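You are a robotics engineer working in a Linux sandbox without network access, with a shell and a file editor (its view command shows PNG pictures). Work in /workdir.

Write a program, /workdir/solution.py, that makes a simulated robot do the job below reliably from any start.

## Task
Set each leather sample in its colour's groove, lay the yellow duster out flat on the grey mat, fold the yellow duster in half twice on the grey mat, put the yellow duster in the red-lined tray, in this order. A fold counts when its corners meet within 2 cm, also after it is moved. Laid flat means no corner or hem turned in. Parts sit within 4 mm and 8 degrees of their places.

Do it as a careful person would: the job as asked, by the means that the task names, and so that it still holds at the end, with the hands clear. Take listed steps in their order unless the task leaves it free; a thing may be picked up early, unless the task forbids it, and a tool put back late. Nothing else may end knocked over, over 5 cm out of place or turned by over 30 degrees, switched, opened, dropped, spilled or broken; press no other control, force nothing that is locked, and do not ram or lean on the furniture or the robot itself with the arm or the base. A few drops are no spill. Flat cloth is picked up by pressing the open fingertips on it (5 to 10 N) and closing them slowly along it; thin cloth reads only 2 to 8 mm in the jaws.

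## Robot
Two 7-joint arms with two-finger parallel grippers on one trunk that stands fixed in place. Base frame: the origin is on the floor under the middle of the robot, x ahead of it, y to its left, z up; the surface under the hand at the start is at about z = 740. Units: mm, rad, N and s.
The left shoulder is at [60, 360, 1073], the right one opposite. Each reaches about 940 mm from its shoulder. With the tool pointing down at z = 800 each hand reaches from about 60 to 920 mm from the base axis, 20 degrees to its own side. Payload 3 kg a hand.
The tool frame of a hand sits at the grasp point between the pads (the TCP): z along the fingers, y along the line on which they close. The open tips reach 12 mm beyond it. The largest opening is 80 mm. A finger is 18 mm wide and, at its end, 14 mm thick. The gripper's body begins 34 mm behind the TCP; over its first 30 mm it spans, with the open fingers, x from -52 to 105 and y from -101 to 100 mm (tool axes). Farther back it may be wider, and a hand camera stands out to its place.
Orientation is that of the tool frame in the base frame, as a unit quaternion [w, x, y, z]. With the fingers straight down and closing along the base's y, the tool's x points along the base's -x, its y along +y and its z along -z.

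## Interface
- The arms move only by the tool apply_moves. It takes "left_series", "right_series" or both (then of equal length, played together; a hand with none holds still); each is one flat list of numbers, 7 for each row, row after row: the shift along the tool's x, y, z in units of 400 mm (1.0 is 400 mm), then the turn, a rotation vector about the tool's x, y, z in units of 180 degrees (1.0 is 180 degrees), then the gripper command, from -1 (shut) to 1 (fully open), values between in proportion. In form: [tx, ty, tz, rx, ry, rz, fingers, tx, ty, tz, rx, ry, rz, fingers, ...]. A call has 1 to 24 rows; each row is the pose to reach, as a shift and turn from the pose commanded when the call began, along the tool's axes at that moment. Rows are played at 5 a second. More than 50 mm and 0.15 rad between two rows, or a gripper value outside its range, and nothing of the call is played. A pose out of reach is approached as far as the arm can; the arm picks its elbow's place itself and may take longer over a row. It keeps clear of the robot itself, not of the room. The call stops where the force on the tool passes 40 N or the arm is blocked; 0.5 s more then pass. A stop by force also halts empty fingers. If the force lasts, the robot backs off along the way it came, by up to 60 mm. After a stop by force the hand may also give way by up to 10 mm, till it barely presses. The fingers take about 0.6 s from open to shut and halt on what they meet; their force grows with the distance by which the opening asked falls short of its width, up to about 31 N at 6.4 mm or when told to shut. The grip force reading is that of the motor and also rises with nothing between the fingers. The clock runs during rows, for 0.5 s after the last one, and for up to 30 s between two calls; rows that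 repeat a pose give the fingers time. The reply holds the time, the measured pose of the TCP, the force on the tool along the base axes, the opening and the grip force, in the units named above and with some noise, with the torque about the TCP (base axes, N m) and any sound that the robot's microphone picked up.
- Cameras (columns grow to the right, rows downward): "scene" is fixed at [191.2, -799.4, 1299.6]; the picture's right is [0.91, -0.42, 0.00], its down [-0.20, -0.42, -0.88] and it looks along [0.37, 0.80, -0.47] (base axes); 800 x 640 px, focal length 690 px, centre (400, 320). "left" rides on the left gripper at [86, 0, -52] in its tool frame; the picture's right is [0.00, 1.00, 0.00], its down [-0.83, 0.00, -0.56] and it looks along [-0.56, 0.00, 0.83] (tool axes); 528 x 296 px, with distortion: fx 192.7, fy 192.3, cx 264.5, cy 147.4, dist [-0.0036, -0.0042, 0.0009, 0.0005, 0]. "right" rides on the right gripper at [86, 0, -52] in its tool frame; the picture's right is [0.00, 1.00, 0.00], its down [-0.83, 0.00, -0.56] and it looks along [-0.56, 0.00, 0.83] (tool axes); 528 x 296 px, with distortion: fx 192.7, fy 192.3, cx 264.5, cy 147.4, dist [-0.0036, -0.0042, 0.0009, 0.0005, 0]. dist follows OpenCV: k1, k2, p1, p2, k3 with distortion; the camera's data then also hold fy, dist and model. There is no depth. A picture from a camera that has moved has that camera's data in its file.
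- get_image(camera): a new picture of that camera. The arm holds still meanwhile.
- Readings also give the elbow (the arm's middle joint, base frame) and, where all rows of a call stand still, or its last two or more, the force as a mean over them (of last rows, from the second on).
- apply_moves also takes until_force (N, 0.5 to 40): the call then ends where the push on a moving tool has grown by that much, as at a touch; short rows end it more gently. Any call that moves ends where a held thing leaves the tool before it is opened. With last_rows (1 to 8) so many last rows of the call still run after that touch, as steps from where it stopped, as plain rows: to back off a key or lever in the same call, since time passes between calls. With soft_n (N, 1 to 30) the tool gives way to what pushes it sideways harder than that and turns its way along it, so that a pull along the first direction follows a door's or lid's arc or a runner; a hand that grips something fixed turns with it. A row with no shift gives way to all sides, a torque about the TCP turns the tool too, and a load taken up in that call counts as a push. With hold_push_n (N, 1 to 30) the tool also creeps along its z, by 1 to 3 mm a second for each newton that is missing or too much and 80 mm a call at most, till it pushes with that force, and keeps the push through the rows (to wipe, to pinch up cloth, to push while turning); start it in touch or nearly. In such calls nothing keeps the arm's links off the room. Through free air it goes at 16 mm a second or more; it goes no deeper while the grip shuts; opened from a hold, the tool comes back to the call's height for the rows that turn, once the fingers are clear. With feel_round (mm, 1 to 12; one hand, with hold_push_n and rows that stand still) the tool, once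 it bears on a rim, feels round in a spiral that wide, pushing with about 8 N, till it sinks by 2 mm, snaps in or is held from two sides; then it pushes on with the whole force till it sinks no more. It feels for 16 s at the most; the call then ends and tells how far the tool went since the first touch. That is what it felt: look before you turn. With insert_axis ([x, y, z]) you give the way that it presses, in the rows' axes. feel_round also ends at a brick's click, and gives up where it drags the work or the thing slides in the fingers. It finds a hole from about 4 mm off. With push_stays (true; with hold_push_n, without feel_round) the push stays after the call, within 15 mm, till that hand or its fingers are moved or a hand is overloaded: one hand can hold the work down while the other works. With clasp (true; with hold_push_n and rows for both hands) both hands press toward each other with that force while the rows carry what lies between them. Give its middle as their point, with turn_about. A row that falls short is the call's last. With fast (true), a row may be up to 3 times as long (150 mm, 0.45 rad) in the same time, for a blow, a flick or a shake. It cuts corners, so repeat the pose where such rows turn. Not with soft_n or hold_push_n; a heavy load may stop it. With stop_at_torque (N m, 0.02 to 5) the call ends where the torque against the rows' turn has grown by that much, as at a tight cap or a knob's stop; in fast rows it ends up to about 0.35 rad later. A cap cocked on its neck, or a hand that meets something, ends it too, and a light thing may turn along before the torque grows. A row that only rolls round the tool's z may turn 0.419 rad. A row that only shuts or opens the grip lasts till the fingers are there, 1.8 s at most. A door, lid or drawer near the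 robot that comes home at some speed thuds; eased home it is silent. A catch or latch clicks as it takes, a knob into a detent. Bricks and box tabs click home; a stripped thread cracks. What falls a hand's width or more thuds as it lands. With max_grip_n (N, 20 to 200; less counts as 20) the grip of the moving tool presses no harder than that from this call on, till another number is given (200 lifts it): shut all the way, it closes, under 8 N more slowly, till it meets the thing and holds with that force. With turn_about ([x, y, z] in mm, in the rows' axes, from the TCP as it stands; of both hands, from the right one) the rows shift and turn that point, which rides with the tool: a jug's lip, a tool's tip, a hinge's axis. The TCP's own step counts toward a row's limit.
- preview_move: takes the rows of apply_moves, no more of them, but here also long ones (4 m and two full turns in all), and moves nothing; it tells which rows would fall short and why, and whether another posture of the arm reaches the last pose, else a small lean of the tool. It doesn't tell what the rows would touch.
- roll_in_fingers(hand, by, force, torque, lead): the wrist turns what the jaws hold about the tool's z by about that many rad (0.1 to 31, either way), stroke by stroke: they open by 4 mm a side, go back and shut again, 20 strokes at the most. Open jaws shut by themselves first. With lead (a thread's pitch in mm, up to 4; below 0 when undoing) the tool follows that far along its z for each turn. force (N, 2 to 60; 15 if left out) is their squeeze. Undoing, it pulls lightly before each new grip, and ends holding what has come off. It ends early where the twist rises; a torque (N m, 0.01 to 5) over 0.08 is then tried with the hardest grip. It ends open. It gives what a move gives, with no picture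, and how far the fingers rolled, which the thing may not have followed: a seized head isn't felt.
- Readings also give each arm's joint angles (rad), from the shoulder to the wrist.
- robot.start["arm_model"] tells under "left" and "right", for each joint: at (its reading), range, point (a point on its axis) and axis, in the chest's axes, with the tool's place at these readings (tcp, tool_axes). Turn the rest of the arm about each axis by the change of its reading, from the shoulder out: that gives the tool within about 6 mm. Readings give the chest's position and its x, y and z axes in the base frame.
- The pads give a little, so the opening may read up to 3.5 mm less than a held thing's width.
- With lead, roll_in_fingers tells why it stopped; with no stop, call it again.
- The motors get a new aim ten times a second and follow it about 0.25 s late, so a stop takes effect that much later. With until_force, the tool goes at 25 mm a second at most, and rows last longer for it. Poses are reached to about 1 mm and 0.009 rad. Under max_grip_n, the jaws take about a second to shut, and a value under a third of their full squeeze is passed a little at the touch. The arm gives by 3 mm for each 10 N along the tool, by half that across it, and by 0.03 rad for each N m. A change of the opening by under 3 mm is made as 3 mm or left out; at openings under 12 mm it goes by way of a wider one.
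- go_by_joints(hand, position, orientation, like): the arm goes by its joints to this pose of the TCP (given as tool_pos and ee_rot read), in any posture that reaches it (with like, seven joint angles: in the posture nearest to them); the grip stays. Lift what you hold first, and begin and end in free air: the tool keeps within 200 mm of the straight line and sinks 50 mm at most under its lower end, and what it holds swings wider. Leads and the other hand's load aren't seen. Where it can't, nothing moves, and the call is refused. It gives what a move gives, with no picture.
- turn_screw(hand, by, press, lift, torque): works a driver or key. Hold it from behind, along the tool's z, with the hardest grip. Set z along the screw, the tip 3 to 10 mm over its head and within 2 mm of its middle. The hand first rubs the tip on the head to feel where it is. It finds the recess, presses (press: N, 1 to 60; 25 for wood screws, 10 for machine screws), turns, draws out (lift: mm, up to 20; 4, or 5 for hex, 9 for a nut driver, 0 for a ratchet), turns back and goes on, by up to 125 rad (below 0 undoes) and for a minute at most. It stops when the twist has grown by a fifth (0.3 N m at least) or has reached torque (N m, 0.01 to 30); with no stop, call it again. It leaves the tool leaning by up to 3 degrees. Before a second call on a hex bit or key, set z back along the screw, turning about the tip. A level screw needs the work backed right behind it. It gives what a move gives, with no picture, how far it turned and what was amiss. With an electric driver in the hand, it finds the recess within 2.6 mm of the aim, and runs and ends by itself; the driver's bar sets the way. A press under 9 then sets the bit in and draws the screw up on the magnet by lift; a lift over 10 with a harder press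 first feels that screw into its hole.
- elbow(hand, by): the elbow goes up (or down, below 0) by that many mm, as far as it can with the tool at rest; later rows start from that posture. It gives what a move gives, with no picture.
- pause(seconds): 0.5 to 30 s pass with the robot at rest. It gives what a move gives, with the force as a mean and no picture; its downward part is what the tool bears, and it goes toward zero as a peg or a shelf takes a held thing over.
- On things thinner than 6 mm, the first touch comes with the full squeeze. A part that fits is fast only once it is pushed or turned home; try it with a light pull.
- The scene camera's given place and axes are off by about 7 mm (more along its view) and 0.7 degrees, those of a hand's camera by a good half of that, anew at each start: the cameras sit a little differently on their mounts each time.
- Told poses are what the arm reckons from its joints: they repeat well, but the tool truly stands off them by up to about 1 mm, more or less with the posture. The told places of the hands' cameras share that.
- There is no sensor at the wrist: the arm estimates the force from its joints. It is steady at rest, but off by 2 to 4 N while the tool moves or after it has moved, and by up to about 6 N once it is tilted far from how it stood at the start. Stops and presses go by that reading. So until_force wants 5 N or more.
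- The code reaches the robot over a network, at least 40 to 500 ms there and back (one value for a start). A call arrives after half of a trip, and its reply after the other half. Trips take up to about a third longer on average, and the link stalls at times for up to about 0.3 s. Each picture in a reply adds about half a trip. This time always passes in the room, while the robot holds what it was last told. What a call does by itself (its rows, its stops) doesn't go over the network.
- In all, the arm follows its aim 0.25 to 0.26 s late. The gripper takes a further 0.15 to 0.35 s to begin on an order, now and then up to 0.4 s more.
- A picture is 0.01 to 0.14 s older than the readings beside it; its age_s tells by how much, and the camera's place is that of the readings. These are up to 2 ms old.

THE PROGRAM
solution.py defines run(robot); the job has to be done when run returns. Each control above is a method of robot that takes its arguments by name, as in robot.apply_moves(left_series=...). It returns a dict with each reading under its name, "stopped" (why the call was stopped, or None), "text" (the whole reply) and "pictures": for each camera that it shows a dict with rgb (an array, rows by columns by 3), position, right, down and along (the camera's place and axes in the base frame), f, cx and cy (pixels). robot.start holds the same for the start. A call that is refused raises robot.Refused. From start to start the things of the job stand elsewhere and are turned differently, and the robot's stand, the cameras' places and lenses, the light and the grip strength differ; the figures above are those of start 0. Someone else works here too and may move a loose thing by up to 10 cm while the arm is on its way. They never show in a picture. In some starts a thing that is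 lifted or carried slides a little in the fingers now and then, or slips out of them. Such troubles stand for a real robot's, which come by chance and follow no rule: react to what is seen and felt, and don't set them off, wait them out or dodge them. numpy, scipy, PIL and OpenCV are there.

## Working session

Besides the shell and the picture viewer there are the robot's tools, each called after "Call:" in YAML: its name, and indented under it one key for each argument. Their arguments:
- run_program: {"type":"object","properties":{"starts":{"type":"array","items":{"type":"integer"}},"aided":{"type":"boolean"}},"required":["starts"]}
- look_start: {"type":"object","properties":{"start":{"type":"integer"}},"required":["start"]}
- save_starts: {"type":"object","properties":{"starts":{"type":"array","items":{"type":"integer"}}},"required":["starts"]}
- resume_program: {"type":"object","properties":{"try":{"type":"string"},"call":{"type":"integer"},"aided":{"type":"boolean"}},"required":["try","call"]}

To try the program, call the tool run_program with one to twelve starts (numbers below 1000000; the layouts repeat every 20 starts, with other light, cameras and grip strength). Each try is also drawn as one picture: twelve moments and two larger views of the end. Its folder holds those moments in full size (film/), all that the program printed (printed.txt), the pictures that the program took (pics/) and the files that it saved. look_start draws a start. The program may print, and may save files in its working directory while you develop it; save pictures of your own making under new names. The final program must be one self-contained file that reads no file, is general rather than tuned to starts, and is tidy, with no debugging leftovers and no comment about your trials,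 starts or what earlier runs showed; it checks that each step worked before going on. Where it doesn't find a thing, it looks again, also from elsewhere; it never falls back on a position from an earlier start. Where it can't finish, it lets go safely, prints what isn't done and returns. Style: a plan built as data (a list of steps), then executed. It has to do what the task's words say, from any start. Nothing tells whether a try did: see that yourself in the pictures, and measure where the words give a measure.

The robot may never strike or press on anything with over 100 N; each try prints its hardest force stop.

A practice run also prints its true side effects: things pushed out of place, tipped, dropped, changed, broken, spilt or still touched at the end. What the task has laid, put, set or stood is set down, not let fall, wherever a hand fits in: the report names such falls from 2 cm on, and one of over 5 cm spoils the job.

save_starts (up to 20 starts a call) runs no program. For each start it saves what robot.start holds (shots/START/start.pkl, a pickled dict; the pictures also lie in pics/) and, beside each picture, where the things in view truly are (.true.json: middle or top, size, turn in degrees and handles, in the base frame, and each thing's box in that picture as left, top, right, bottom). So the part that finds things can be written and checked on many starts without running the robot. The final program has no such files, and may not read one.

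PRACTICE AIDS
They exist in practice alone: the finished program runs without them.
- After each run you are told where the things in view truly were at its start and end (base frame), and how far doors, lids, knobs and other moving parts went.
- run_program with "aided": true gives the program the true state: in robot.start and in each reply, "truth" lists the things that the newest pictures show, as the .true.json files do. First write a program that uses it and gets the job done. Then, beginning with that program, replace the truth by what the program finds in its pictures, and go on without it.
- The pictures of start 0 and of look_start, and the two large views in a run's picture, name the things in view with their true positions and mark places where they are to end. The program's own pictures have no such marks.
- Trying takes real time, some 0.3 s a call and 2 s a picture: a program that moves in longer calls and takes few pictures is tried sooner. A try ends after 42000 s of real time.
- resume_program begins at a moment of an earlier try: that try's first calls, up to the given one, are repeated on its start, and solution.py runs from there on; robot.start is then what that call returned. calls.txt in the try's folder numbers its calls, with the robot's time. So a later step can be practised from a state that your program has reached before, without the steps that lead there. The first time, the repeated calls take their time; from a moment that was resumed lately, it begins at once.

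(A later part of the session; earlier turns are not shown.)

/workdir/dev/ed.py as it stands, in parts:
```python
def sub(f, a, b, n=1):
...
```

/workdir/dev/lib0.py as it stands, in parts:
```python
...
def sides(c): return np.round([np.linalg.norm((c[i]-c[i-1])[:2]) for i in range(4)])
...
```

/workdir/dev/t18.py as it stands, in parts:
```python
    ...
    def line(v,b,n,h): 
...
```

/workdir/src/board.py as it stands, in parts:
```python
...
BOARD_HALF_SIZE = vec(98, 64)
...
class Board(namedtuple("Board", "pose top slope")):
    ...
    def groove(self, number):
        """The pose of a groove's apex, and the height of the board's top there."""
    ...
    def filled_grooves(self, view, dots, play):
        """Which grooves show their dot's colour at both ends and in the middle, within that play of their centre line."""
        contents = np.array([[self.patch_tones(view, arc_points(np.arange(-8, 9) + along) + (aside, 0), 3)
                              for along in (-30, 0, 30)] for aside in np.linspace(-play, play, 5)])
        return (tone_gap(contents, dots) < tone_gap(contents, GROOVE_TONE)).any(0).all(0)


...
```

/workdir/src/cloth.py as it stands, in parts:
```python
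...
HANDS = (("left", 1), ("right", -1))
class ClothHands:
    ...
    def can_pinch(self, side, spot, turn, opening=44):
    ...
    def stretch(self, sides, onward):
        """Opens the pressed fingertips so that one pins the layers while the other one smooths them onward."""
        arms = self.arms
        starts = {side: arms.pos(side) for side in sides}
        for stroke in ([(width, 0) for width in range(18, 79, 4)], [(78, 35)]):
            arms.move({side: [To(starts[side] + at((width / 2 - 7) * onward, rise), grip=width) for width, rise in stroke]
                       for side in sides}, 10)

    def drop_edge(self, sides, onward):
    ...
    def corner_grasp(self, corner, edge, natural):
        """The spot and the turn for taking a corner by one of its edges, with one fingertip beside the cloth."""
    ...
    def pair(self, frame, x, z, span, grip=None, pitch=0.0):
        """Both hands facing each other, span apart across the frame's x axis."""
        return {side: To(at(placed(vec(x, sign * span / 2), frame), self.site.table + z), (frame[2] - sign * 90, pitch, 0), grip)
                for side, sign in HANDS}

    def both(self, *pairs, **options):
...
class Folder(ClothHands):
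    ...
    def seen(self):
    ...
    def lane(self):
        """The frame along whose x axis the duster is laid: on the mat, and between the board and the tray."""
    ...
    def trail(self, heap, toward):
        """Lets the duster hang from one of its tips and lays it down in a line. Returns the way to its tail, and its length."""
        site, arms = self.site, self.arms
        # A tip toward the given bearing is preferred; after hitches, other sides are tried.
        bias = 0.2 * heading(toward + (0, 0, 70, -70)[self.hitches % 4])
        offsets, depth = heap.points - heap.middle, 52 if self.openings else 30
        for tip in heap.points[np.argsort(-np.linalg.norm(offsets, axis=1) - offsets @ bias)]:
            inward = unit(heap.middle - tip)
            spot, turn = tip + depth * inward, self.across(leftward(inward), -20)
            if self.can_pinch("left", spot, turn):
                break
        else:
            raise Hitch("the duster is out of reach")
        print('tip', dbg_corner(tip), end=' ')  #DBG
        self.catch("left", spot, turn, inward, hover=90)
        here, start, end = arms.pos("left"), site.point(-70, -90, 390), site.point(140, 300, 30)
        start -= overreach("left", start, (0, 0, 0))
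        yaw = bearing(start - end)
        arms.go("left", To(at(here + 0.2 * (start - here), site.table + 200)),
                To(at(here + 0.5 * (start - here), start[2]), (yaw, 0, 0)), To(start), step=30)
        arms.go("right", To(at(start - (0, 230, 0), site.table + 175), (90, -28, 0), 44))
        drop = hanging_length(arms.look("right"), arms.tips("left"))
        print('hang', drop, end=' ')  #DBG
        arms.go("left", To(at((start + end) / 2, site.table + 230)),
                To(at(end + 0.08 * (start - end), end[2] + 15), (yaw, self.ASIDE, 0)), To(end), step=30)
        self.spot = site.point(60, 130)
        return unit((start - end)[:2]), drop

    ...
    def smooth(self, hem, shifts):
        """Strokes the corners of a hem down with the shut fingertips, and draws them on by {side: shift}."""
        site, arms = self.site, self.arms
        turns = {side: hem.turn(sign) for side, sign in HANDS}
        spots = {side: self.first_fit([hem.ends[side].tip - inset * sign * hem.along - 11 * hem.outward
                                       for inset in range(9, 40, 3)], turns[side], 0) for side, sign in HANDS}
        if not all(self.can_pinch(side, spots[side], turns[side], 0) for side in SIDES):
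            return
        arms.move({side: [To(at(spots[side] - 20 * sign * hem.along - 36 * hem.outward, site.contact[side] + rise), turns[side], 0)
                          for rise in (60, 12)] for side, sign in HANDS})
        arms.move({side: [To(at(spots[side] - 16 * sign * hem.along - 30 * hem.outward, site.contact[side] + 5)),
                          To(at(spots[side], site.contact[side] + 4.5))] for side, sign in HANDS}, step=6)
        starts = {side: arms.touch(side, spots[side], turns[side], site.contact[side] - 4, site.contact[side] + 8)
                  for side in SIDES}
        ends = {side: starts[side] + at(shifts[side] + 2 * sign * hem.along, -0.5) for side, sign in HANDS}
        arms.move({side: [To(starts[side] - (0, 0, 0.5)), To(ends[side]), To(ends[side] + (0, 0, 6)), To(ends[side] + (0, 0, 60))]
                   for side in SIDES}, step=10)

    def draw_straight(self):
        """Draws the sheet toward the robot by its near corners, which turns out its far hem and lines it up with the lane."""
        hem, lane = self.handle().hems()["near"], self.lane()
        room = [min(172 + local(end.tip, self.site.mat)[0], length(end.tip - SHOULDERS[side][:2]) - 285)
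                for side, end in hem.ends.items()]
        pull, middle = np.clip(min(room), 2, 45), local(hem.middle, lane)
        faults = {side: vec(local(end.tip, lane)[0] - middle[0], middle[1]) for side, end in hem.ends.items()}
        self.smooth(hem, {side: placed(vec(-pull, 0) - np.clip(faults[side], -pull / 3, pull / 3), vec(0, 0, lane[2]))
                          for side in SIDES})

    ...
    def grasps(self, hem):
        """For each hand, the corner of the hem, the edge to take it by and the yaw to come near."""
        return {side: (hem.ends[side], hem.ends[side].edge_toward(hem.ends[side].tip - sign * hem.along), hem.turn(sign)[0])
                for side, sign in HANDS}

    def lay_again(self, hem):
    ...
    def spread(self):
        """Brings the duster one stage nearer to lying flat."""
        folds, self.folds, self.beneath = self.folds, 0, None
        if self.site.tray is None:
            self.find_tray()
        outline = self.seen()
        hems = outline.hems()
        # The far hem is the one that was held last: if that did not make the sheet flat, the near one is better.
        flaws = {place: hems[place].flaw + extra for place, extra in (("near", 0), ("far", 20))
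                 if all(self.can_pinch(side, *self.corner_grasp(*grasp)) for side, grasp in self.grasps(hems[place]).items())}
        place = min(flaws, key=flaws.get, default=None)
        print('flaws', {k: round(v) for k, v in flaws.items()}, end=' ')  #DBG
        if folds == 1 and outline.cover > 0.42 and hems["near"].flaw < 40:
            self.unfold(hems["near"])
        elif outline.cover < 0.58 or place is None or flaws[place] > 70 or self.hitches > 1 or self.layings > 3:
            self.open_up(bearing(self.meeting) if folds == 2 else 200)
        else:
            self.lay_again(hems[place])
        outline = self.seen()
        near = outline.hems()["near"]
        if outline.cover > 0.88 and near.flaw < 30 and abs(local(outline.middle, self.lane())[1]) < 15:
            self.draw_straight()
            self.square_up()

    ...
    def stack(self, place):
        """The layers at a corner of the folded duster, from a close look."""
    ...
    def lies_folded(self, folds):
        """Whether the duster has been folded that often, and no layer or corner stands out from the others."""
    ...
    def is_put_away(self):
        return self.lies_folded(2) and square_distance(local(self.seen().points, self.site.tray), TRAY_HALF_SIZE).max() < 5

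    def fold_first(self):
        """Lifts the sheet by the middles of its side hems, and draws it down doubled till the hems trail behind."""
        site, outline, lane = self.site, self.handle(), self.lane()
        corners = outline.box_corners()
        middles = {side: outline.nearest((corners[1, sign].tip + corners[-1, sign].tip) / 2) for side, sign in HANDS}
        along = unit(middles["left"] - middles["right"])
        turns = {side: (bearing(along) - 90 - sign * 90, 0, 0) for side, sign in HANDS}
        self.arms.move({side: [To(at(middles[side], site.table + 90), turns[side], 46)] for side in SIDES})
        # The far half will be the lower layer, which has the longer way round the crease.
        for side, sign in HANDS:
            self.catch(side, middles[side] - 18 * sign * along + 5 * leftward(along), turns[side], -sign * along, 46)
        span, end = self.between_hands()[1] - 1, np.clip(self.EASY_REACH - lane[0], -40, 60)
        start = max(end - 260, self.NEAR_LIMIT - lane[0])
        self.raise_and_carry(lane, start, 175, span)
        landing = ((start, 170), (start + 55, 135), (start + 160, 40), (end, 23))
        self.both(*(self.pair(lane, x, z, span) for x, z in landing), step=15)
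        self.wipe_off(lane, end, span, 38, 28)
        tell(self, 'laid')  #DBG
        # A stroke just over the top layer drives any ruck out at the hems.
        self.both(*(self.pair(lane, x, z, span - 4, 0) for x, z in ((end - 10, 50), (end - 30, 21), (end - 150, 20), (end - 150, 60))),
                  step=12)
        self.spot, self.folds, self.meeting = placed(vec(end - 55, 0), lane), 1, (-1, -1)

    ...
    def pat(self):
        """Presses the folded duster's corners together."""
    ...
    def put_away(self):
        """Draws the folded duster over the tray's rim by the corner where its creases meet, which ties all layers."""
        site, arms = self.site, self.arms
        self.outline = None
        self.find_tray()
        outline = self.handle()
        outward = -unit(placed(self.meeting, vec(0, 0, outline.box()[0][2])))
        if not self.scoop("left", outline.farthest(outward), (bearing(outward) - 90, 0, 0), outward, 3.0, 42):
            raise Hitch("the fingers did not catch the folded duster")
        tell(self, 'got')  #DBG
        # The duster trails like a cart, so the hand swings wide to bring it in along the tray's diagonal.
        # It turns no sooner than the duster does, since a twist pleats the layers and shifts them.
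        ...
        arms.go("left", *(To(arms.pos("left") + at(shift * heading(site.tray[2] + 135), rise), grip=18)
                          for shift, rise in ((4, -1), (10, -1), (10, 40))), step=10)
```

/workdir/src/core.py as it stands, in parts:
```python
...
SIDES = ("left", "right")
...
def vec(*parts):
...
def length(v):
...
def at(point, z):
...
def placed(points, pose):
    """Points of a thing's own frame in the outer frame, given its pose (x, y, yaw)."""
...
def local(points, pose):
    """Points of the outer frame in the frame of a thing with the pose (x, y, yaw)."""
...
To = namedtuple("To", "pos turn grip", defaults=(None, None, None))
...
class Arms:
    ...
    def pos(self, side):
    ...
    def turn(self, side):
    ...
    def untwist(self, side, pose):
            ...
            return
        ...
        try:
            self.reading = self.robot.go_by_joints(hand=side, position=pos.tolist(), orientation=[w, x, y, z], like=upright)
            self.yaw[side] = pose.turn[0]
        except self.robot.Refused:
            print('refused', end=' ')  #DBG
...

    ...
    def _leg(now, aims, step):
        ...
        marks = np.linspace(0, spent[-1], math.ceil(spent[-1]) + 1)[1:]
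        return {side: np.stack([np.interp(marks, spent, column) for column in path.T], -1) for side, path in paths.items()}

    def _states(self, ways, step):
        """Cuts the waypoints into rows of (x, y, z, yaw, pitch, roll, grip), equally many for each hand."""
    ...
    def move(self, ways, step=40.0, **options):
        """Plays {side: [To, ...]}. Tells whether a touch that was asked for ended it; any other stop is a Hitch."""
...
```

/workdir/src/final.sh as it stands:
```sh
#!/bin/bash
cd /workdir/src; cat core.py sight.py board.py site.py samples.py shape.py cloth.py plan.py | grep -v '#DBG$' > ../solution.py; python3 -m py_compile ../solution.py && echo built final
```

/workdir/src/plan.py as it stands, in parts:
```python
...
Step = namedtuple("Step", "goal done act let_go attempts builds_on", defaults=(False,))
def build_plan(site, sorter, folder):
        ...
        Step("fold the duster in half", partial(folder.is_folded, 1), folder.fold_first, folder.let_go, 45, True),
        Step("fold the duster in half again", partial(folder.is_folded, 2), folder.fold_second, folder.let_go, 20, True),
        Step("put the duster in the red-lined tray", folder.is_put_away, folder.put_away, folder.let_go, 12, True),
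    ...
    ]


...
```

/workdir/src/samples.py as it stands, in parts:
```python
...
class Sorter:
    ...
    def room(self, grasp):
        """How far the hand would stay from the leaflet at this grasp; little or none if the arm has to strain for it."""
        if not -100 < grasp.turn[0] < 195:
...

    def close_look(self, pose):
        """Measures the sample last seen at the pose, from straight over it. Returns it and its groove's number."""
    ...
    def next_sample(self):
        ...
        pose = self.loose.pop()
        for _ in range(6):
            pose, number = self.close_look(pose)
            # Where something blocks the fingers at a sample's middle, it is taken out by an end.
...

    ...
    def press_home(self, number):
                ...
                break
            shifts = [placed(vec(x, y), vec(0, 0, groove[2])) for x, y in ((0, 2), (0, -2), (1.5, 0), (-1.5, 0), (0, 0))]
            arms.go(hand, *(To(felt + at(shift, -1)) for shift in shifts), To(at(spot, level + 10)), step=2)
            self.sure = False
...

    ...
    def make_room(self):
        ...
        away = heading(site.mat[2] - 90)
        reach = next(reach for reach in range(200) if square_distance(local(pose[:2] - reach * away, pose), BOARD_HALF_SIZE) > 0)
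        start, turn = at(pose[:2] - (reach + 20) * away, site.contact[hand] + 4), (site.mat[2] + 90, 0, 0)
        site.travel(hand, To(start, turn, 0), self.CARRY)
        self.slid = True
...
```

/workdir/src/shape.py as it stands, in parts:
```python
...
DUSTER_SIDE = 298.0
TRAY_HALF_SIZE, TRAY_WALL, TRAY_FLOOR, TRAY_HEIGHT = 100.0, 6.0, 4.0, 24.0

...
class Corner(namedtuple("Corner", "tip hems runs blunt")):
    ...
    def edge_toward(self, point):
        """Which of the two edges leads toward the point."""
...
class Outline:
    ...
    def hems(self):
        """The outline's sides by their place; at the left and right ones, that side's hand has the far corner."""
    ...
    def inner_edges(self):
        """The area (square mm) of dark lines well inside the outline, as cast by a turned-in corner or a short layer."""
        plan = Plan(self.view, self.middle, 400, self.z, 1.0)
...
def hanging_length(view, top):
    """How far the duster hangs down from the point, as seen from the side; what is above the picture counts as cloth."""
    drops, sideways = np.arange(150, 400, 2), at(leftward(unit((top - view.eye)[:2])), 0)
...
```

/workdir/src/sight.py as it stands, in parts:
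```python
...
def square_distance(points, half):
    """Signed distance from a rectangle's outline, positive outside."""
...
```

```bash
cd /workdir/src && cp cloth.py cloth_v9.bak && cp samples.py samples_v9.bak && PYTHONPATH=../dev python3 - <<'E'
from ed import *
sub('core.py','''            self.reading = self.robot.go_by_joints(hand=side, position=pos.tolist(), orientation=[w, x, y, z], like=upright)
''','''            self.reading = self.robot.go_by_joints(hand=side, position=pos.tolist(), orientation=[w, x, y, z],
                                                   like=upright)
''',1)
sub('core.py','''        return {side: np.stack([np.interp(marks, spent, column) for column in path.T], -1) for side, path in paths.items()}
''','''        return {side: np.stack([np.interp(marks, spent, column) for column in path.T], -1)
                for side, path in paths.items()}
''',1)
sub('board.py','''Which grooves show their dot's colour at both ends and in the middle, within that play of their centre line.''','''Which grooves show their dot's colour at both ends and in the middle, within that play to the sides.''',1)
sub('samples.py','''How far the hand would stay from the leaflet at this grasp; little or none if the arm has to strain for it.''','''How far the hand would stay from the leaflet at this grasp; little or none if the arm has to strain.''',1)
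sub('samples.py','''            shifts = [placed(vec(x, y), vec(0, 0, groove[2])) for x, y in ((0, 2), (0, -2), (1.5, 0), (-1.5, 0), (0, 0))]
''','''            shifts = placed([(0, 2), (0, -2), (1.5, 0), (-1.5, 0), (0, 0)], vec(0, 0, groove[2]))
''',1)
sub('samples.py','''        reach = next(reach for reach in range(200) if square_distance(local(pose[:2] - reach * away, pose), BOARD_HALF_SIZE) > 0)
''','''        reach = next(reach for reach in range(200)
                     if square_distance(local(pose[:2] - reach * away, pose), BOARD_HALF_SIZE) > 0)
''',1)
sub('samples.py','''        for _ in range(6):
            pose, number = self.close_look(pose)''','''        for _ in range(8):
            pose, number = self.close_look(pose)''',1)
sub('shape.py','''The area (square mm) of dark lines well inside the outline, as cast by a turned-in corner or a short layer.''','''The area (square mm) of dark lines inside the outline, as cast by a turned-in corner or a short layer.''',1)
sub('shape.py','''How far the duster hangs down from the point, as seen from the side; what is above the picture counts as cloth.''','''How far the duster hangs down from the point, as seen from the side.''',1)
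sub('shape.py','TRAY_HALF_SIZE, TRAY_WALL, TRAY_FLOOR, TRAY_HEIGHT = 100.0, 6.0, 4.0, 24.0','TRAY_HALF_SIZE, TRAY_WALL, TRAY_FLOOR = 100.0, 6.0, 4.0',1)
sub('cloth.py','''            arms.move({side: [To(starts[side] + at((width / 2 - 7) * onward, rise), grip=width) for width, rise in stroke]
                       for side in sides}, 10)
''','''            arms.move({side: [To(starts[side] + at((width / 2 - 7) * onward, rise), grip=width)
                              for width, rise in stroke] for side in sides}, 10)
''',1)
sub('cloth.py','''        return {side: To(at(placed(vec(x, sign * span / 2), frame), self.site.table + z), (frame[2] - sign * 90, pitch, 0), grip)
                for side, sign in HANDS}
''','''        return {side: To(at(placed(vec(x, sign * span / 2), frame), self.site.table + z),
                         (frame[2] - sign * 90, pitch, 0), grip) for side, sign in HANDS}
''',1)
sub('cloth.py','''        """Lets the duster hang from one of its tips and lays it down in a line. Returns the way to its tail, and its length."""
''','''        """Lets the duster hang from a tip and lays it down in a line. Returns the way to its tail and its length."""
''',1)
sub('cloth.py','''        arms.move({side: [To(at(spots[side] - 20 * sign * hem.along - 36 * hem.outward, site.contact[side] + rise), turns[side], 0)
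                          for rise in (60, 12)] for side, sign in HANDS})
''','''        arms.move({side: [To(at(spots[side] - 20 * sign * hem.along - 36 * hem.outward, site.contact[side] + rise),
                             turns[side], 0) for rise in (60, 12)] for side, sign in HANDS})
''',1)
sub('cloth.py','''        arms.move({side: [To(starts[side] - (0, 0, 0.5)), To(ends[side]), To(ends[side] + (0, 0, 6)), To(ends[side] + (0, 0, 60))]
                   for side in SIDES}, step=10)
''','''        arms.move({side: [To(starts[side] - (0, 0, 0.5))] + [To(ends[side] + (0, 0, rise)) for rise in (0, 6, 60)]
                   for side in SIDES}, step=10)
''',1)
sub('cloth.py','''Draws the sheet toward the robot by its near corners, which turns out its far hem and lines it up with the lane.''','''Draws the sheet toward the robot by its near corners, which turns out its far hem and lines it up.''',1)
sub('cloth.py','''        return {side: (hem.ends[side], hem.ends[side].edge_toward(hem.ends[side].tip - sign * hem.along), hem.turn(sign)[0])
                for side, sign in HANDS}
''','''        return {side: (hem.ends[side], hem.ends[side].edge_toward(hem.ends[side].tip - sign * hem.along),
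                       hem.turn(sign)[0]) for side, sign in HANDS}
''',1)
sub('cloth.py','''                 if all(self.can_pinch(side, *self.corner_grasp(*grasp)) for side, grasp in self.grasps(hems[place]).items())}
''','''                 if all(self.can_pinch(side, *self.corner_grasp(*grasp))
                        for side, grasp in self.grasps(hems[place]).items())}
''',1)
sub('cloth.py','''        return self.lies_folded(2) and square_distance(local(self.seen().points, self.site.tray), TRAY_HALF_SIZE).max() < 5
''','''        return (self.lies_folded(2)
                and square_distance(local(self.seen().points, self.site.tray), TRAY_HALF_SIZE).max() < 5)
''',1)
sub('cloth.py','''        self.both(*(self.pair(lane, x, z, span - 4, 0) for x, z in ((end - 10, 50), (end - 30, 21), (end - 150, 20), (end - 150, 60))),
                  step=12)
''','''        stroke = ((end - 10, 50), (end - 30, 21), (end - 150, 20), (end - 150, 60))
        self.both(*(self.pair(lane, x, z, span - 4, 0) for x, z in stroke), step=12)
''',1)
sub('cloth.py','''                          for shift, rise in ((4, -1), (10, -1), (10, 40))), step=10)
''','''                          for shift, rise in ((4, -1), (10, -1), (10, 40))), step=10)
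        self.pat()
''',1)
sub('plan.py','Step("fold the duster in half again",','Step("fold it in half again",',1)
E
./final.sh && awk 'length > 120' ../solution.py | wc -l; cat sight.py board.py
```

```text
built final
0


# ---------------------------------------------------------------- seeing: common tools

class Plan:
    """A square top view of the level z, resampled from a picture; rows run along x and columns along y."""

    def __init__(self, view, middle, size, z, scale):
        self.scale = scale
        steps = np.arange(-size / 2, size / 2, scale)
        self.origin = np.asarray(middle[:2], float) + steps[0]
        self.xy = np.stack(np.meshgrid(middle[0] + steps, middle[1] + steps, indexing="ij"), -1)
        pixels = view.project(np.dstack([self.xy, np.full(self.xy.shape[:2], z)]))
        self.seen = view.shows(pixels)
        self.rgb = view.colours(pixels)

    def point(self, cell):
        return self.origin + np.asarray(cell, float) * self.scale

    def sample(self, image, points):
        cells = (np.asarray(points, float)[..., :2] - self.origin) / self.scale
        return ndimage.map_coordinates(np.asarray(image, np.float32), np.moveaxis(cells, -1, 0), order=1)

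    def stencil(self, shape, yaw, reach):
        """The function shape, of points in a thing's own frame, as a filter kernel for that yaw."""
        steps = np.arange(-round(reach / self.scale), round(reach / self.scale) + 1) * self.scale
        grid = np.stack(np.meshgrid(steps, steps, indexing="ij"), -1)
        return shape(local(grid, vec(0, 0, yaw))).astype(np.float32)

    def match(self, image, shape, reach, yaws):
        """For each cell, the best response of the image to the shape and the yaw that gives it."""
        image = np.asarray(image, np.float32)
        best, best_yaw = np.full(image.shape, -np.inf, np.float32), np.zeros(image.shape)
        for yaw in yaws:
            response = cv2.filter2D(image, -1, self.stencil(shape, yaw, reach), borderType=cv2.BORDER_CONSTANT)
            best_yaw[response > best] = yaw
            best = np.maximum(best, response)
        return best, best_yaw

    def peak(self, response, yaws):
        cell = np.unravel_index(np.argmax(response), response.shape)
        return np.r_[self.point(cell), yaws[cell]], float(response[cell])


def tones(rgb):
    """Logarithmic colours: lightness, red over green, and yellow over blue."""
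    r, g, b = np.moveaxis(np.log(np.asarray(rgb, np.float32) + 8), -1, 0)
    return np.stack([(r + g + b) / 3, r - g, (r + g) / 2 - b], -1)


def softened(misfits):
    """Residuals for a least-squares fit that pays little heed to outliers."""
    return np.sign(misfits) * np.sqrt(np.log1p(misfits ** 2))


def share(mask):
    return mask / max(mask.sum(), 1)


def square_distance(points, half):
    """Signed distance from a rectangle's outline, positive outside."""
    return np.max(np.abs(points) - half, axis=-1)


def square_outline(side, count, margin):
    """Points along a square's sides and the outward normal at each."""
    along = np.linspace(margin - side / 2, side / 2 - margin, count)
    normals = np.repeat([heading(angle) for angle in (0, 90, 180, 270)], count, axis=0)
    return normals * side / 2 + np.tile(along, 4)[:, None] * normals[:, ::-1] * (-1, 1), normals


def dark_edges(view, points, normals, reach, accept):
    """Finds the pixel near each point where the picture turns most from dark to light along the normal.

    accept judges the tones of the dark and the light side. Returns the indices of the points that have such an
    edge within reach (mm), and the edges' pixels.
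    """
    start = view.project(points)
    across = view.project(points + np.c_[normals, np.zeros(len(normals))]) - start
    along = view.project(points + np.c_[-normals[:, 1], normals[:, 0], np.zeros(len(normals))]) - start
    along /= np.linalg.norm(along, axis=1, keepdims=True) + 1e-9
    across -= along * (across * along).sum(1, keepdims=True)
    density = np.linalg.norm(across, axis=1, keepdims=True) + 1e-9
    across = across / density

    def strip(offsets):
        pixels = start[:, None] + offsets[..., None] * across[:, None]
        return pixels, sum(view.colours(pixels + k * along[:, None]) for k in (-1, 0, 1)) / 3

    offsets = np.linspace(-1, 1, 41) * (reach * np.minimum(density, 4) + 0.5)
    rise = (strip(offsets + 1.0)[1] - strip(offsets - 1.0)[1]).mean(-1)
    offset = np.take_along_axis(offsets, rise.argmax(1)[:, None], 1)
    for _ in range(2):
        pixels, colours = strip(offset + np.linspace(-2.5, 2.5, 11))
        dark, light = colours[:, :2].mean(1), colours[:, -2:].mean(1)
        filled = (colours.mean(-1) - dark.mean(-1)[:, None]) / np.maximum((light - dark).mean(-1), 1)[:, None]
        offset = offset + 2.75 * (1 - 2 * np.clip(filled, 0, 1).mean(1, keepdims=True))
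    good = np.flatnonzero(view.shows(pixels).all(1) & accept(tones(dark), tones(light)))
    return good, (start + offset * across)[good]


# ---------------------------------------------------------------- the mat, and the cameras' mounts

MAT_SIDE = 390.0
MAT_THICKNESS = 2.0


def on_mat(points, mat):
    """Signed distance from the mat's outline, negative on the mat."""
    return square_distance(local(points, mat), MAT_SIDE / 2)


def spot_mat(view, z):
    """The rough pose of the mat, a grey square darker than what lies round it, or None."""
    plan = Plan(view, view.eye, 1400, z, 5.0)
    tone = tones(plan.rgb)
    table = np.median(tone[plan.seen & (tone[..., 0] >= np.percentile(tone[plan.seen, 0], 80))], axis=0)
    light, red, yellow = np.moveaxis(tone - table, -1, 0)
    grey = (light < -0.4) & (light > -1.45) & (np.abs(red + 0.06) < 0.12) & (np.abs(yellow + 0.17) < 0.2)
    evidence = plan.seen * (grey * 1.0 - (light > -0.3))

    def shape(points):
        distance = square_distance(points, MAT_SIDE / 2)
        return share((distance < 0) & (distance > -40)) - share((distance > 0) & (distance < 18))

    pose, score = plan.peak(*plan.match(evidence, shape, 0.75 * MAT_SIDE, range(-45, 45, 3)))
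    return pose if score > 0.9 else None


def mat_to_table(dark, light):
    return (light[:, 0] - dark[:, 0] > 0.45) & (light[:, 1] - dark[:, 1] < 0.14) & (light[:, 2] - dark[:, 2] < 0.32)


def grey_gain(view, mat, z):
    """The gains of red, green and blue that make the mat neutral grey."""
    plan = Plan(view, mat, MAT_SIDE / 2, z, 4.0)
    grey = np.median(plan.rgb[plan.seen], axis=0) / view.gain
    return grey.mean() / grey


def calibrate(views, mat, z):
    """Fits the mat's pose and the camera's mount to the mat's edges in one hand's pictures."""
    outline, normals = square_outline(MAT_SIDE, 40, 14)
    # The unknowns: the mat's pose, the bloom of light edges in pixels, the mount, and a small slip of each view.
    known = np.r_[mat, 0.0, np.zeros(6 + 3 * len(views))]
    spread = np.r_[30, 30, 5, 0.3, 4, 4, 6, 0.5, 0.5, 0.5, np.full(3 * len(views), 0.4)]
    guess = known.copy()

    def corrected(guess, number):
        slip = np.r_[guess[10 + 3 * number:13 + 3 * number], 0, 0, 0]
        return View(views[number].picture, guess[4:10] + slip, views[number].gain)

    def misfit(guess, edges, noise):
        parts = []
        for number, index, pixels, levels in edges:
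            view = corrected(guess, number)
            points = view.on_level(pixels, levels[:, None])
            beyond = (local(points, guess[:3]) * normals[index]).sum(1) - MAT_SIDE / 2
            parts.append(beyond * view.focal[0] / np.linalg.norm(points - view.eye, axis=1) - guess[3])
        return np.r_[softened(np.concatenate(parts) / noise), (guess - known) / spread]

    for reach, noise in ((24, 3.0), (14, 1.5), (7, 0.7), (3, 0.3), (2, 0.3)):
        edges = []
        for number in range(len(views)):
            view = corrected(guess, number)
            levels = z - MAT_THICKNESS * (normals @ local(view.eye, guess[:3]) > MAT_SIDE / 2)
            index, pixels = dark_edges(view, np.c_[placed(outline, guess[:3]), levels],
                                       placed(normals, vec(0, 0, guess[2])), reach, mat_to_table)
            if len(index):
                edges.append((number, index, pixels, levels[index]))
        if sum(len(edge[1]) for edge in edges) < 20 * len(views):
            raise Hitch("the mat's edges are not seen well enough")
        fit = optimize.least_squares(misfit, guess, x_scale=spread, args=(edges, noise), max_nfev=12)
        guess = fit.x
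    if np.median(np.abs(fit.fun)) > 1.0:
        raise Hitch("the pictures of the mat disagree")
    calibrate.info = (guess[3], np.median(np.abs(fit.fun)) * 0.3, [len(e[1]) for e in edges], np.abs(guess[10:]).max())  #DBG
    return guess[:3], guess[4:10]


# ---------------------------------------------------------------- seeing: board, samples and leaflet

# A sample and its groove are arcs. In their own frame the apex is the origin and the ends curve toward +x.
ARC_RADIUS = 110.0
SAMPLE_HALF_LENGTH, SAMPLE_HALF_WIDTH, SAMPLE_HEIGHT = 43.0, 3.0, 10.0
GROOVE_HALF_SPAN, GROOVE_HALF_WIDTH, GROOVE_DEPTH = 44.5, 3.9, 5.0
GROOVE_APEXES = -78.5 + 25.0 * np.arange(7)
DOT_FROM_APEX = vec(7.5, -53.5)
BOARD_HALF_SIZE = vec(98, 64)
BOARD_HEIGHT = 13.0
LEAFLET_HALF_WIDTH, LEAFLET_SLOPE = 210.0, 0.73
TABLE_TONE, GROOVE_TONE = vec(-0.3, 0.06, 0.18), vec(-1.1, 0.05, 0.09)


def arc_points(along):
    angle = np.asarray(along, float) / ARC_RADIUS
    return ARC_RADIUS * np.stack([1 - np.cos(angle), np.sin(angle)], -1)


def arc_distance(points, half_width=SAMPLE_HALF_WIDTH):
    """Signed distance from a sample's footprint, positive outside."""
    x, y = ARC_RADIUS - points[..., 0], points[..., 1]
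    return np.maximum(np.abs(np.hypot(x, y) - ARC_RADIUS) - half_width,
                      np.abs(np.arctan2(y, x)) * ARC_RADIUS - SAMPLE_HALF_LENGTH)


class Board(namedtuple("Board", "pose top slope")):
    """The board's pose, and the height and slopes (along its own axes) of its top."""

    def points(self, own):
        own = np.asarray(own, float)
        return np.concatenate([placed(own, self.pose), (self.top + own @ self.slope)[..., None]], -1)

    def groove(self, number):
        """The pose of a groove's apex, and the height of the board's top there."""
        x, y, z = self.points(vec(GROOVE_APEXES[number], 0))
        return vec(x, y, self.pose[2]), z

    def patch_tones(self, view, patch, height=0.0):
        """The mean colour at these points, given from a groove's apex, for each groove."""
        pixels = view.project(self.points([patch + (x, 0) for x in GROOVE_APEXES]) + (0, 0, height))
        return tones(view.colours(pixels).mean(1)) - (view.white(), 0, 0)

    def dot_tones(self, view):
        return self.patch_tones(view, DOT_FROM_APEX + [(x, y) for x in (-2.5, 0, 2.5) for y in (-2.5, 0, 2.5)])

    def filled_grooves(self, view, dots, play):
        """Which grooves show their dot's colour at both ends and in the middle, within that play to the sides."""
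        contents = np.array([[self.patch_tones(view, arc_points(np.arange(-8, 9) + along) + (aside, 0), 3)
                              for along in (-30, 0, 30)] for aside in np.linspace(-play, play, 5)])
        return (tone_gap(contents, dots) < tone_gap(contents, GROOVE_TONE)).any(0).all(0)


def spot_board(view, table, near=None):
    """The rough pose of the board, by its grooves in the wood, or None; near is kept unless it fits clearly worse."""
    top = table + BOARD_HEIGHT
    plan = Plan(view, view.eye, 800, top, 2.5) if near is None else Plan(view, near, 520, top, 2.0)
    light, red, yellow = np.moveaxis(tones(plan.rgb), -1, 0)
    wood = (light > view.white() - 0.65) & (red > 0.12) & (red < 0.36) & (yellow > 0.32) & (yellow < 0.72)

    def shape(points):
        outside = square_distance(points, BOARD_HALF_SIZE)
        groove = np.min([arc_distance(points - (x, 0), GROOVE_HALF_WIDTH) for x in GROOVE_APEXES], axis=0)
        return (share((outside < 0) & (groove > 1)) - 1.2 * share(groove < -0.5)
                - 0.5 * share((outside > 8) & (outside < 24)))

    yaws = range(0, 360, 3) if near is None else near[2] + np.arange(-45, 46, 3)
    response, yaws = plan.match(plan.seen * (2.0 * wood - 1), shape, 150, yaws)
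    pose, score = plan.peak(response, yaws)
    spot_board.info = score  #DBG
    if near is not None and plan.sample(response, [near])[0] > score - 0.3:
        pose = near
    return Board(pose, top, np.zeros(2)) if score > (1.6 if near is None else 0.7) else None


def groove_outline(number):
    """Points along a groove's rim, in the board's frame, and the normals toward the wood."""
    along = np.linspace(-40, 40, 21)
    radial = np.stack([-np.cos(along / ARC_RADIUS), np.sin(along / ARC_RADIUS)], -1)
    ends = [(ARC_RADIUS - math.sqrt(ARC_RADIUS ** 2 - GROOVE_HALF_SPAN ** 2) + x, y * GROOVE_HALF_SPAN)
            for y in (1, -1) for x in (-1.5, 0, 1.5)]
    points = np.r_[arc_points(along) + GROOVE_HALF_WIDTH * radial, arc_points(along) - GROOVE_HALF_WIDTH * radial, ends]
    return points + (GROOVE_APEXES[number], 0), np.r_[radial, -radial, [(0, 1)] * 3, [(0, -1)] * 3]


def fit_board(view, board, grooves, doubt):
    """Refines the board's pose on the rims of these empty grooves, or returns None if they are not there.

    doubt is how far (mm) the given pose may be off.
    """
    points, normals = (np.concatenate(part) for part in zip(*map(groove_outline, grooves)))
    known = np.r_[board.pose, board.top, board.slope]
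    spread = doubt * vec(1, 1, 0.4, 0.3, 0.003, 0.003)
    guess = known.copy()

    def posed(guess):
        return Board(guess[:3], guess[3], guess[4:])

    def misfit(guess, index, pixels, noise):
        rim = posed(guess).points(points[index])
        beyond = ((local(view.on_level(pixels, rim[:, 2:]), guess[:3]) - points[index]) * normals[index]).sum(1)
        return np.r_[softened(beyond / noise), (guess - known) / spread]

    for reach, noise in ((4, 1.0), (2, 0.4), (1, 0.25)):
        rim = posed(guess).points(points)
        index, pixels = dark_edges(view, rim, placed(normals, vec(0, 0, guess[2])), reach, groove_to_wood)
        if len(index) < 12:
            return None
        fit = optimize.least_squares(misfit, guess, x_scale=spread, args=(index, pixels, noise))
        guess = fit.x
    agreeing = np.sum(np.abs(fit.fun[:len(index)]) < 1.2)
    fit_board.info = (agreeing, view.shows(view.project(rim)).sum())  #DBG
    return posed(guess) if agreeing >= max(12, 0.45 * view.shows(view.project(rim)).sum()) else None


def groove_to_wood(dark, light):
    return (light[:, 0] - dark[:, 0] > 0.3) & (light[:, 2] > 0.25)


Sample = namedtuple("Sample", "pose tone quality")


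def oddness(tone, ground, shadow=0.45):
    """How far colours differ from the ground's, other than by a shadow that deep."""
    change = tone - ground
    light = np.maximum(change[..., 0] - 0.1, 0) + np.maximum(-change[..., 0] - shadow, 0)
    return np.sqrt((0.5 * light) ** 2 + change[..., 1] ** 2 + change[..., 2] ** 2)


def sample_shape(points):
    distance = arc_distance(points)
    return share(distance < -1) - share((distance > 6) & (distance < 12))


def spot_stray(view, board):
    """The pose of a sample that lies on the board's wood, or None."""
    plan = Plan(view, board.pose, 300, board.top + 3, 1.0)
    own = local(plan.xy, board.pose)
    groove = np.min([arc_distance(own - (x, 0), GROOVE_HALF_WIDTH) for x in GROOVE_APEXES], axis=0)
    wood = plan.seen & (square_distance(own, (BOARD_HALF_SIZE[0] - 3, GROOVE_HALF_SPAN)) < 0) & (groove > 2.5)
    if not wood.any():
        return None
    tone = tones(plan.rgb)
    odd = wood * np.clip((oddness(tone, np.median(tone[wood], axis=0)) - 0.08) / 0.1, 0, 1)
    pose, score = plan.peak(*plan.match(odd, sample_shape, 60, range(0, 360, 4)))
    spot_stray.info = score  #DBG
    return pose if score > 0.2 else None


def shows_board(plan, view, site, z):
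    """Which cells of a plan of the level z show the board."""
    rays = (plan.xy - view.eye[:2]) / (view.eye[2] - z)
    hits = np.array([view.eye[:2] + rays * (view.eye[2] - site.table - height) for height in (0, BOARD_HEIGHT)])
    return square_distance(local(hits, site.board), BOARD_HALF_SIZE).min(0) < 3


def spot_samples(view, site, middle, size):
    """All that looks like a sample standing on the table or the mat, in a square of that size."""
    plan = Plan(view, middle, size, site.table + SAMPLE_HEIGHT / 2, 1.5)
    board = shows_board(plan, view, site, site.table + SAMPLE_HEIGHT / 2)
    beside = ndimage.binary_dilation(board, iterations=20) & ~board & plan.seen & (on_mat(plan.xy, site.mat) > 0)
    if beside.any():
        plan.rgb[board] = np.median(plan.rgb[beside], axis=0)
    ground = tones(cv2.medianBlur(np.clip(plan.rgb, 0, 255).astype(np.uint8), 25))
    odd = np.clip((oddness(tones(cv2.GaussianBlur(plan.rgb, (0, 0), 0.7)), ground) - 0.03) / 0.09, 0, 1)
    plain = plan.seen & (np.abs(ground[..., 1] - 0.03) < 0.11) & (np.abs(ground[..., 2] - 0.1) < 0.21)
    plain &= ground[..., 0] > view.white() - 1.5

    response, yaws = plan.match(odd * plain, sample_shape, 60, range(0, 360, 6))
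    found = []
    for _ in range(14):
        pose, score = plan.peak(response, yaws)
        if score < 0.35:
            break
        response[arc_distance(local(plan.xy, pose)) < 14] = 0
        flipped = np.r_[placed(vec(6, 0), pose), pose[2] + 180]
        fits = [fit for fit in (fit_sample(view, site, start) for start in (pose, flipped)) if fit]
        if fits:
            found.append(max(fits, key=lambda fit: fit.quality))
    return found


def ground_under(pose, site):
    """The level of a standing sample's underside at its apex."""
    return site.table + MAT_THICKNESS * np.mean(on_mat(placed(arc_points([-40, 0, 0, 40]), pose), site.mat) < 0)


def fit_sample(view, site, pose):
    """Fits a sample that stands on the table or the mat, starting from the pose; None if none is wholly in view."""
    foot = ground_under(pose, site)
    spine = placed(arc_points([-SAMPLE_HALF_LENGTH, 0, SAMPLE_HALF_LENGTH]), pose)
    if not view.shows(view.project(np.c_[spine, np.full(3, foot + SAMPLE_HEIGHT / 2)])).all():
        return None
    return fit_outline(view, site, foot, lambda change: pose + change, 3)


def fit_outline(view, site, foot, posed, count):
    """Fits an upright sample whose underside is at the level foot and whose pose is posed(count numbers near zero)."""
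    middle, change = foot + SAMPLE_HEIGHT / 2, np.zeros(count)
    pose = posed(change)
    grain = np.clip(length(at(pose, foot) - view.eye) / view.focal[0], 0.5, 1.5)
    plan = Plan(view, pose, 130, middle, grain)
    near = plan.seen & (arc_distance(local(plan.xy, pose)) < 14) & ~shows_board(plan, view, site, middle)

    def hits(z):
        return view.eye[:2] + (plan.xy[near] - view.eye[:2]) * (view.eye[2] - z) / (view.eye[2] - middle)

    edge = on_mat(hits(site.table + MAT_THICKNESS), site.mat)
    near[near] = np.abs(edge) > 3
    dark, tone = edge[np.abs(edge) > 3] < 0, tones(plan.rgb)[near]
    slices = [(hits(middle + SAMPLE_HEIGHT / 2 * h), SAMPLE_HALF_WIDTH * math.sqrt(1 - h * h))
              for h in (-0.85, -0.45, 0, 0.45, 0.85)]

    def outside(pose):
        return np.min([arc_distance(local(points, pose), half_width) for points, half_width in slices], axis=0)

    def misfit(change, cover):
        return 0.5 - 0.5 * np.tanh(outside(posed(change)) / grain) - cover

    # A poor fit is taken further on the assumption that something lies right beside the sample.
    for stage in range(5):
        distance, crowded = outside(pose), stage > 2
        core = distance < -1.2
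        if core.sum() < 20:
            return None
        own, cover, white = np.median(tone[core], axis=0), np.zeros(len(tone)), view.white()
        for part, darkness, most in ((dark, 1.0, 2.0 if foot < site.table + 10 else 0.4), (~dark, 0.0, 0.4)):
            if np.sum(part & (distance > 5)) > 10:
                ground = np.median(tone[part & (distance > 5)], axis=0)
                cover[part] = likeness(tone[part], own, ground, most, crowded)
                white = max(white, ground[0] + darkness)
        fit = optimize.least_squares(misfit, change, args=(cover,), max_nfev=15)
        change, pose = fit.x, posed(fit.x)
        distance = outside(pose)
        quality = 1 - np.sum(fit.fun[distance < 6] ** 2) / max(np.sum(distance < 0), 1)
        if stage == 2 and quality > 0.8:
            break
    return Sample(pose, own - (white, 0, 0), quality) if quality > 0.3 else None


def likeness(tone, own, ground, most, crowded):
    """How much of each pixel a sample of the tone own covers; a contrast to the ground counts up to most."""
    shadow = 0.45 if own[0] < ground[0] - 0.3 and not (crowded and length((own - ground)[1:]) > 0.45) else 1.2
    cover = oddness(tone, ground, shadow) / np.clip(oddness(own, ground), 0.11, most)
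    if crowded:
        blends = np.linspace(ground, 1.5 * own - 0.5 * ground, 12)[:, None]
        cover *= np.linalg.norm((tone - blends)[..., 1:], axis=-1).min(0) < 0.18
    return np.clip((cover - 0.3) / 0.5, 0, 1)


def tone_gap(one, other):
    return np.linalg.norm((one - other) * (0.5, 1, 1), axis=-1)


def faded_gap(tone, true):
    """As tone_gap, for a thin thing seen from afar, whose colour is mixed with the table's."""
    return min(tone_gap(tone, TABLE_TONE + part * (true - TABLE_TONE)) for part in (0.65, 0.8, 0.95, 1.1))


def spot_leaflet(view, mat, table):
    """The pose of the middle of the leaflet's foot, beyond the mat's middle, with +x into the leaflet; or None."""
    plan = Plan(view, view.eye, 800, table, 2.0)
    light, red, yellow = np.moveaxis(tones(plan.rgb), -1, 0)
    pale = plan.seen & (light > view.white() - 0.7) & (red < 0.12) & (yellow > 0.08) & (yellow < 0.27)
    pale &= local(plan.xy, mat)[..., 0] > 100
    paper = light - 4 * yellow
    step = (np.roll(paper, -2, 0) - np.roll(paper, 2, 0)) * (np.roll(pale, -2, 0) & np.roll(pale, 2, 0))

    def shape(points):
        return share(square_distance(points, vec(2, LEAFLET_HALF_WIDTH)) < 0)

    pose, score = plan.peak(*plan.match(np.clip(step, -0.4, 0.4), shape, LEAFLET_HALF_WIDTH, np.arange(-30, 30, 0.5)))
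    spot_leaflet.info = score  #DBG
    return pose if score > 0.27 else None
```

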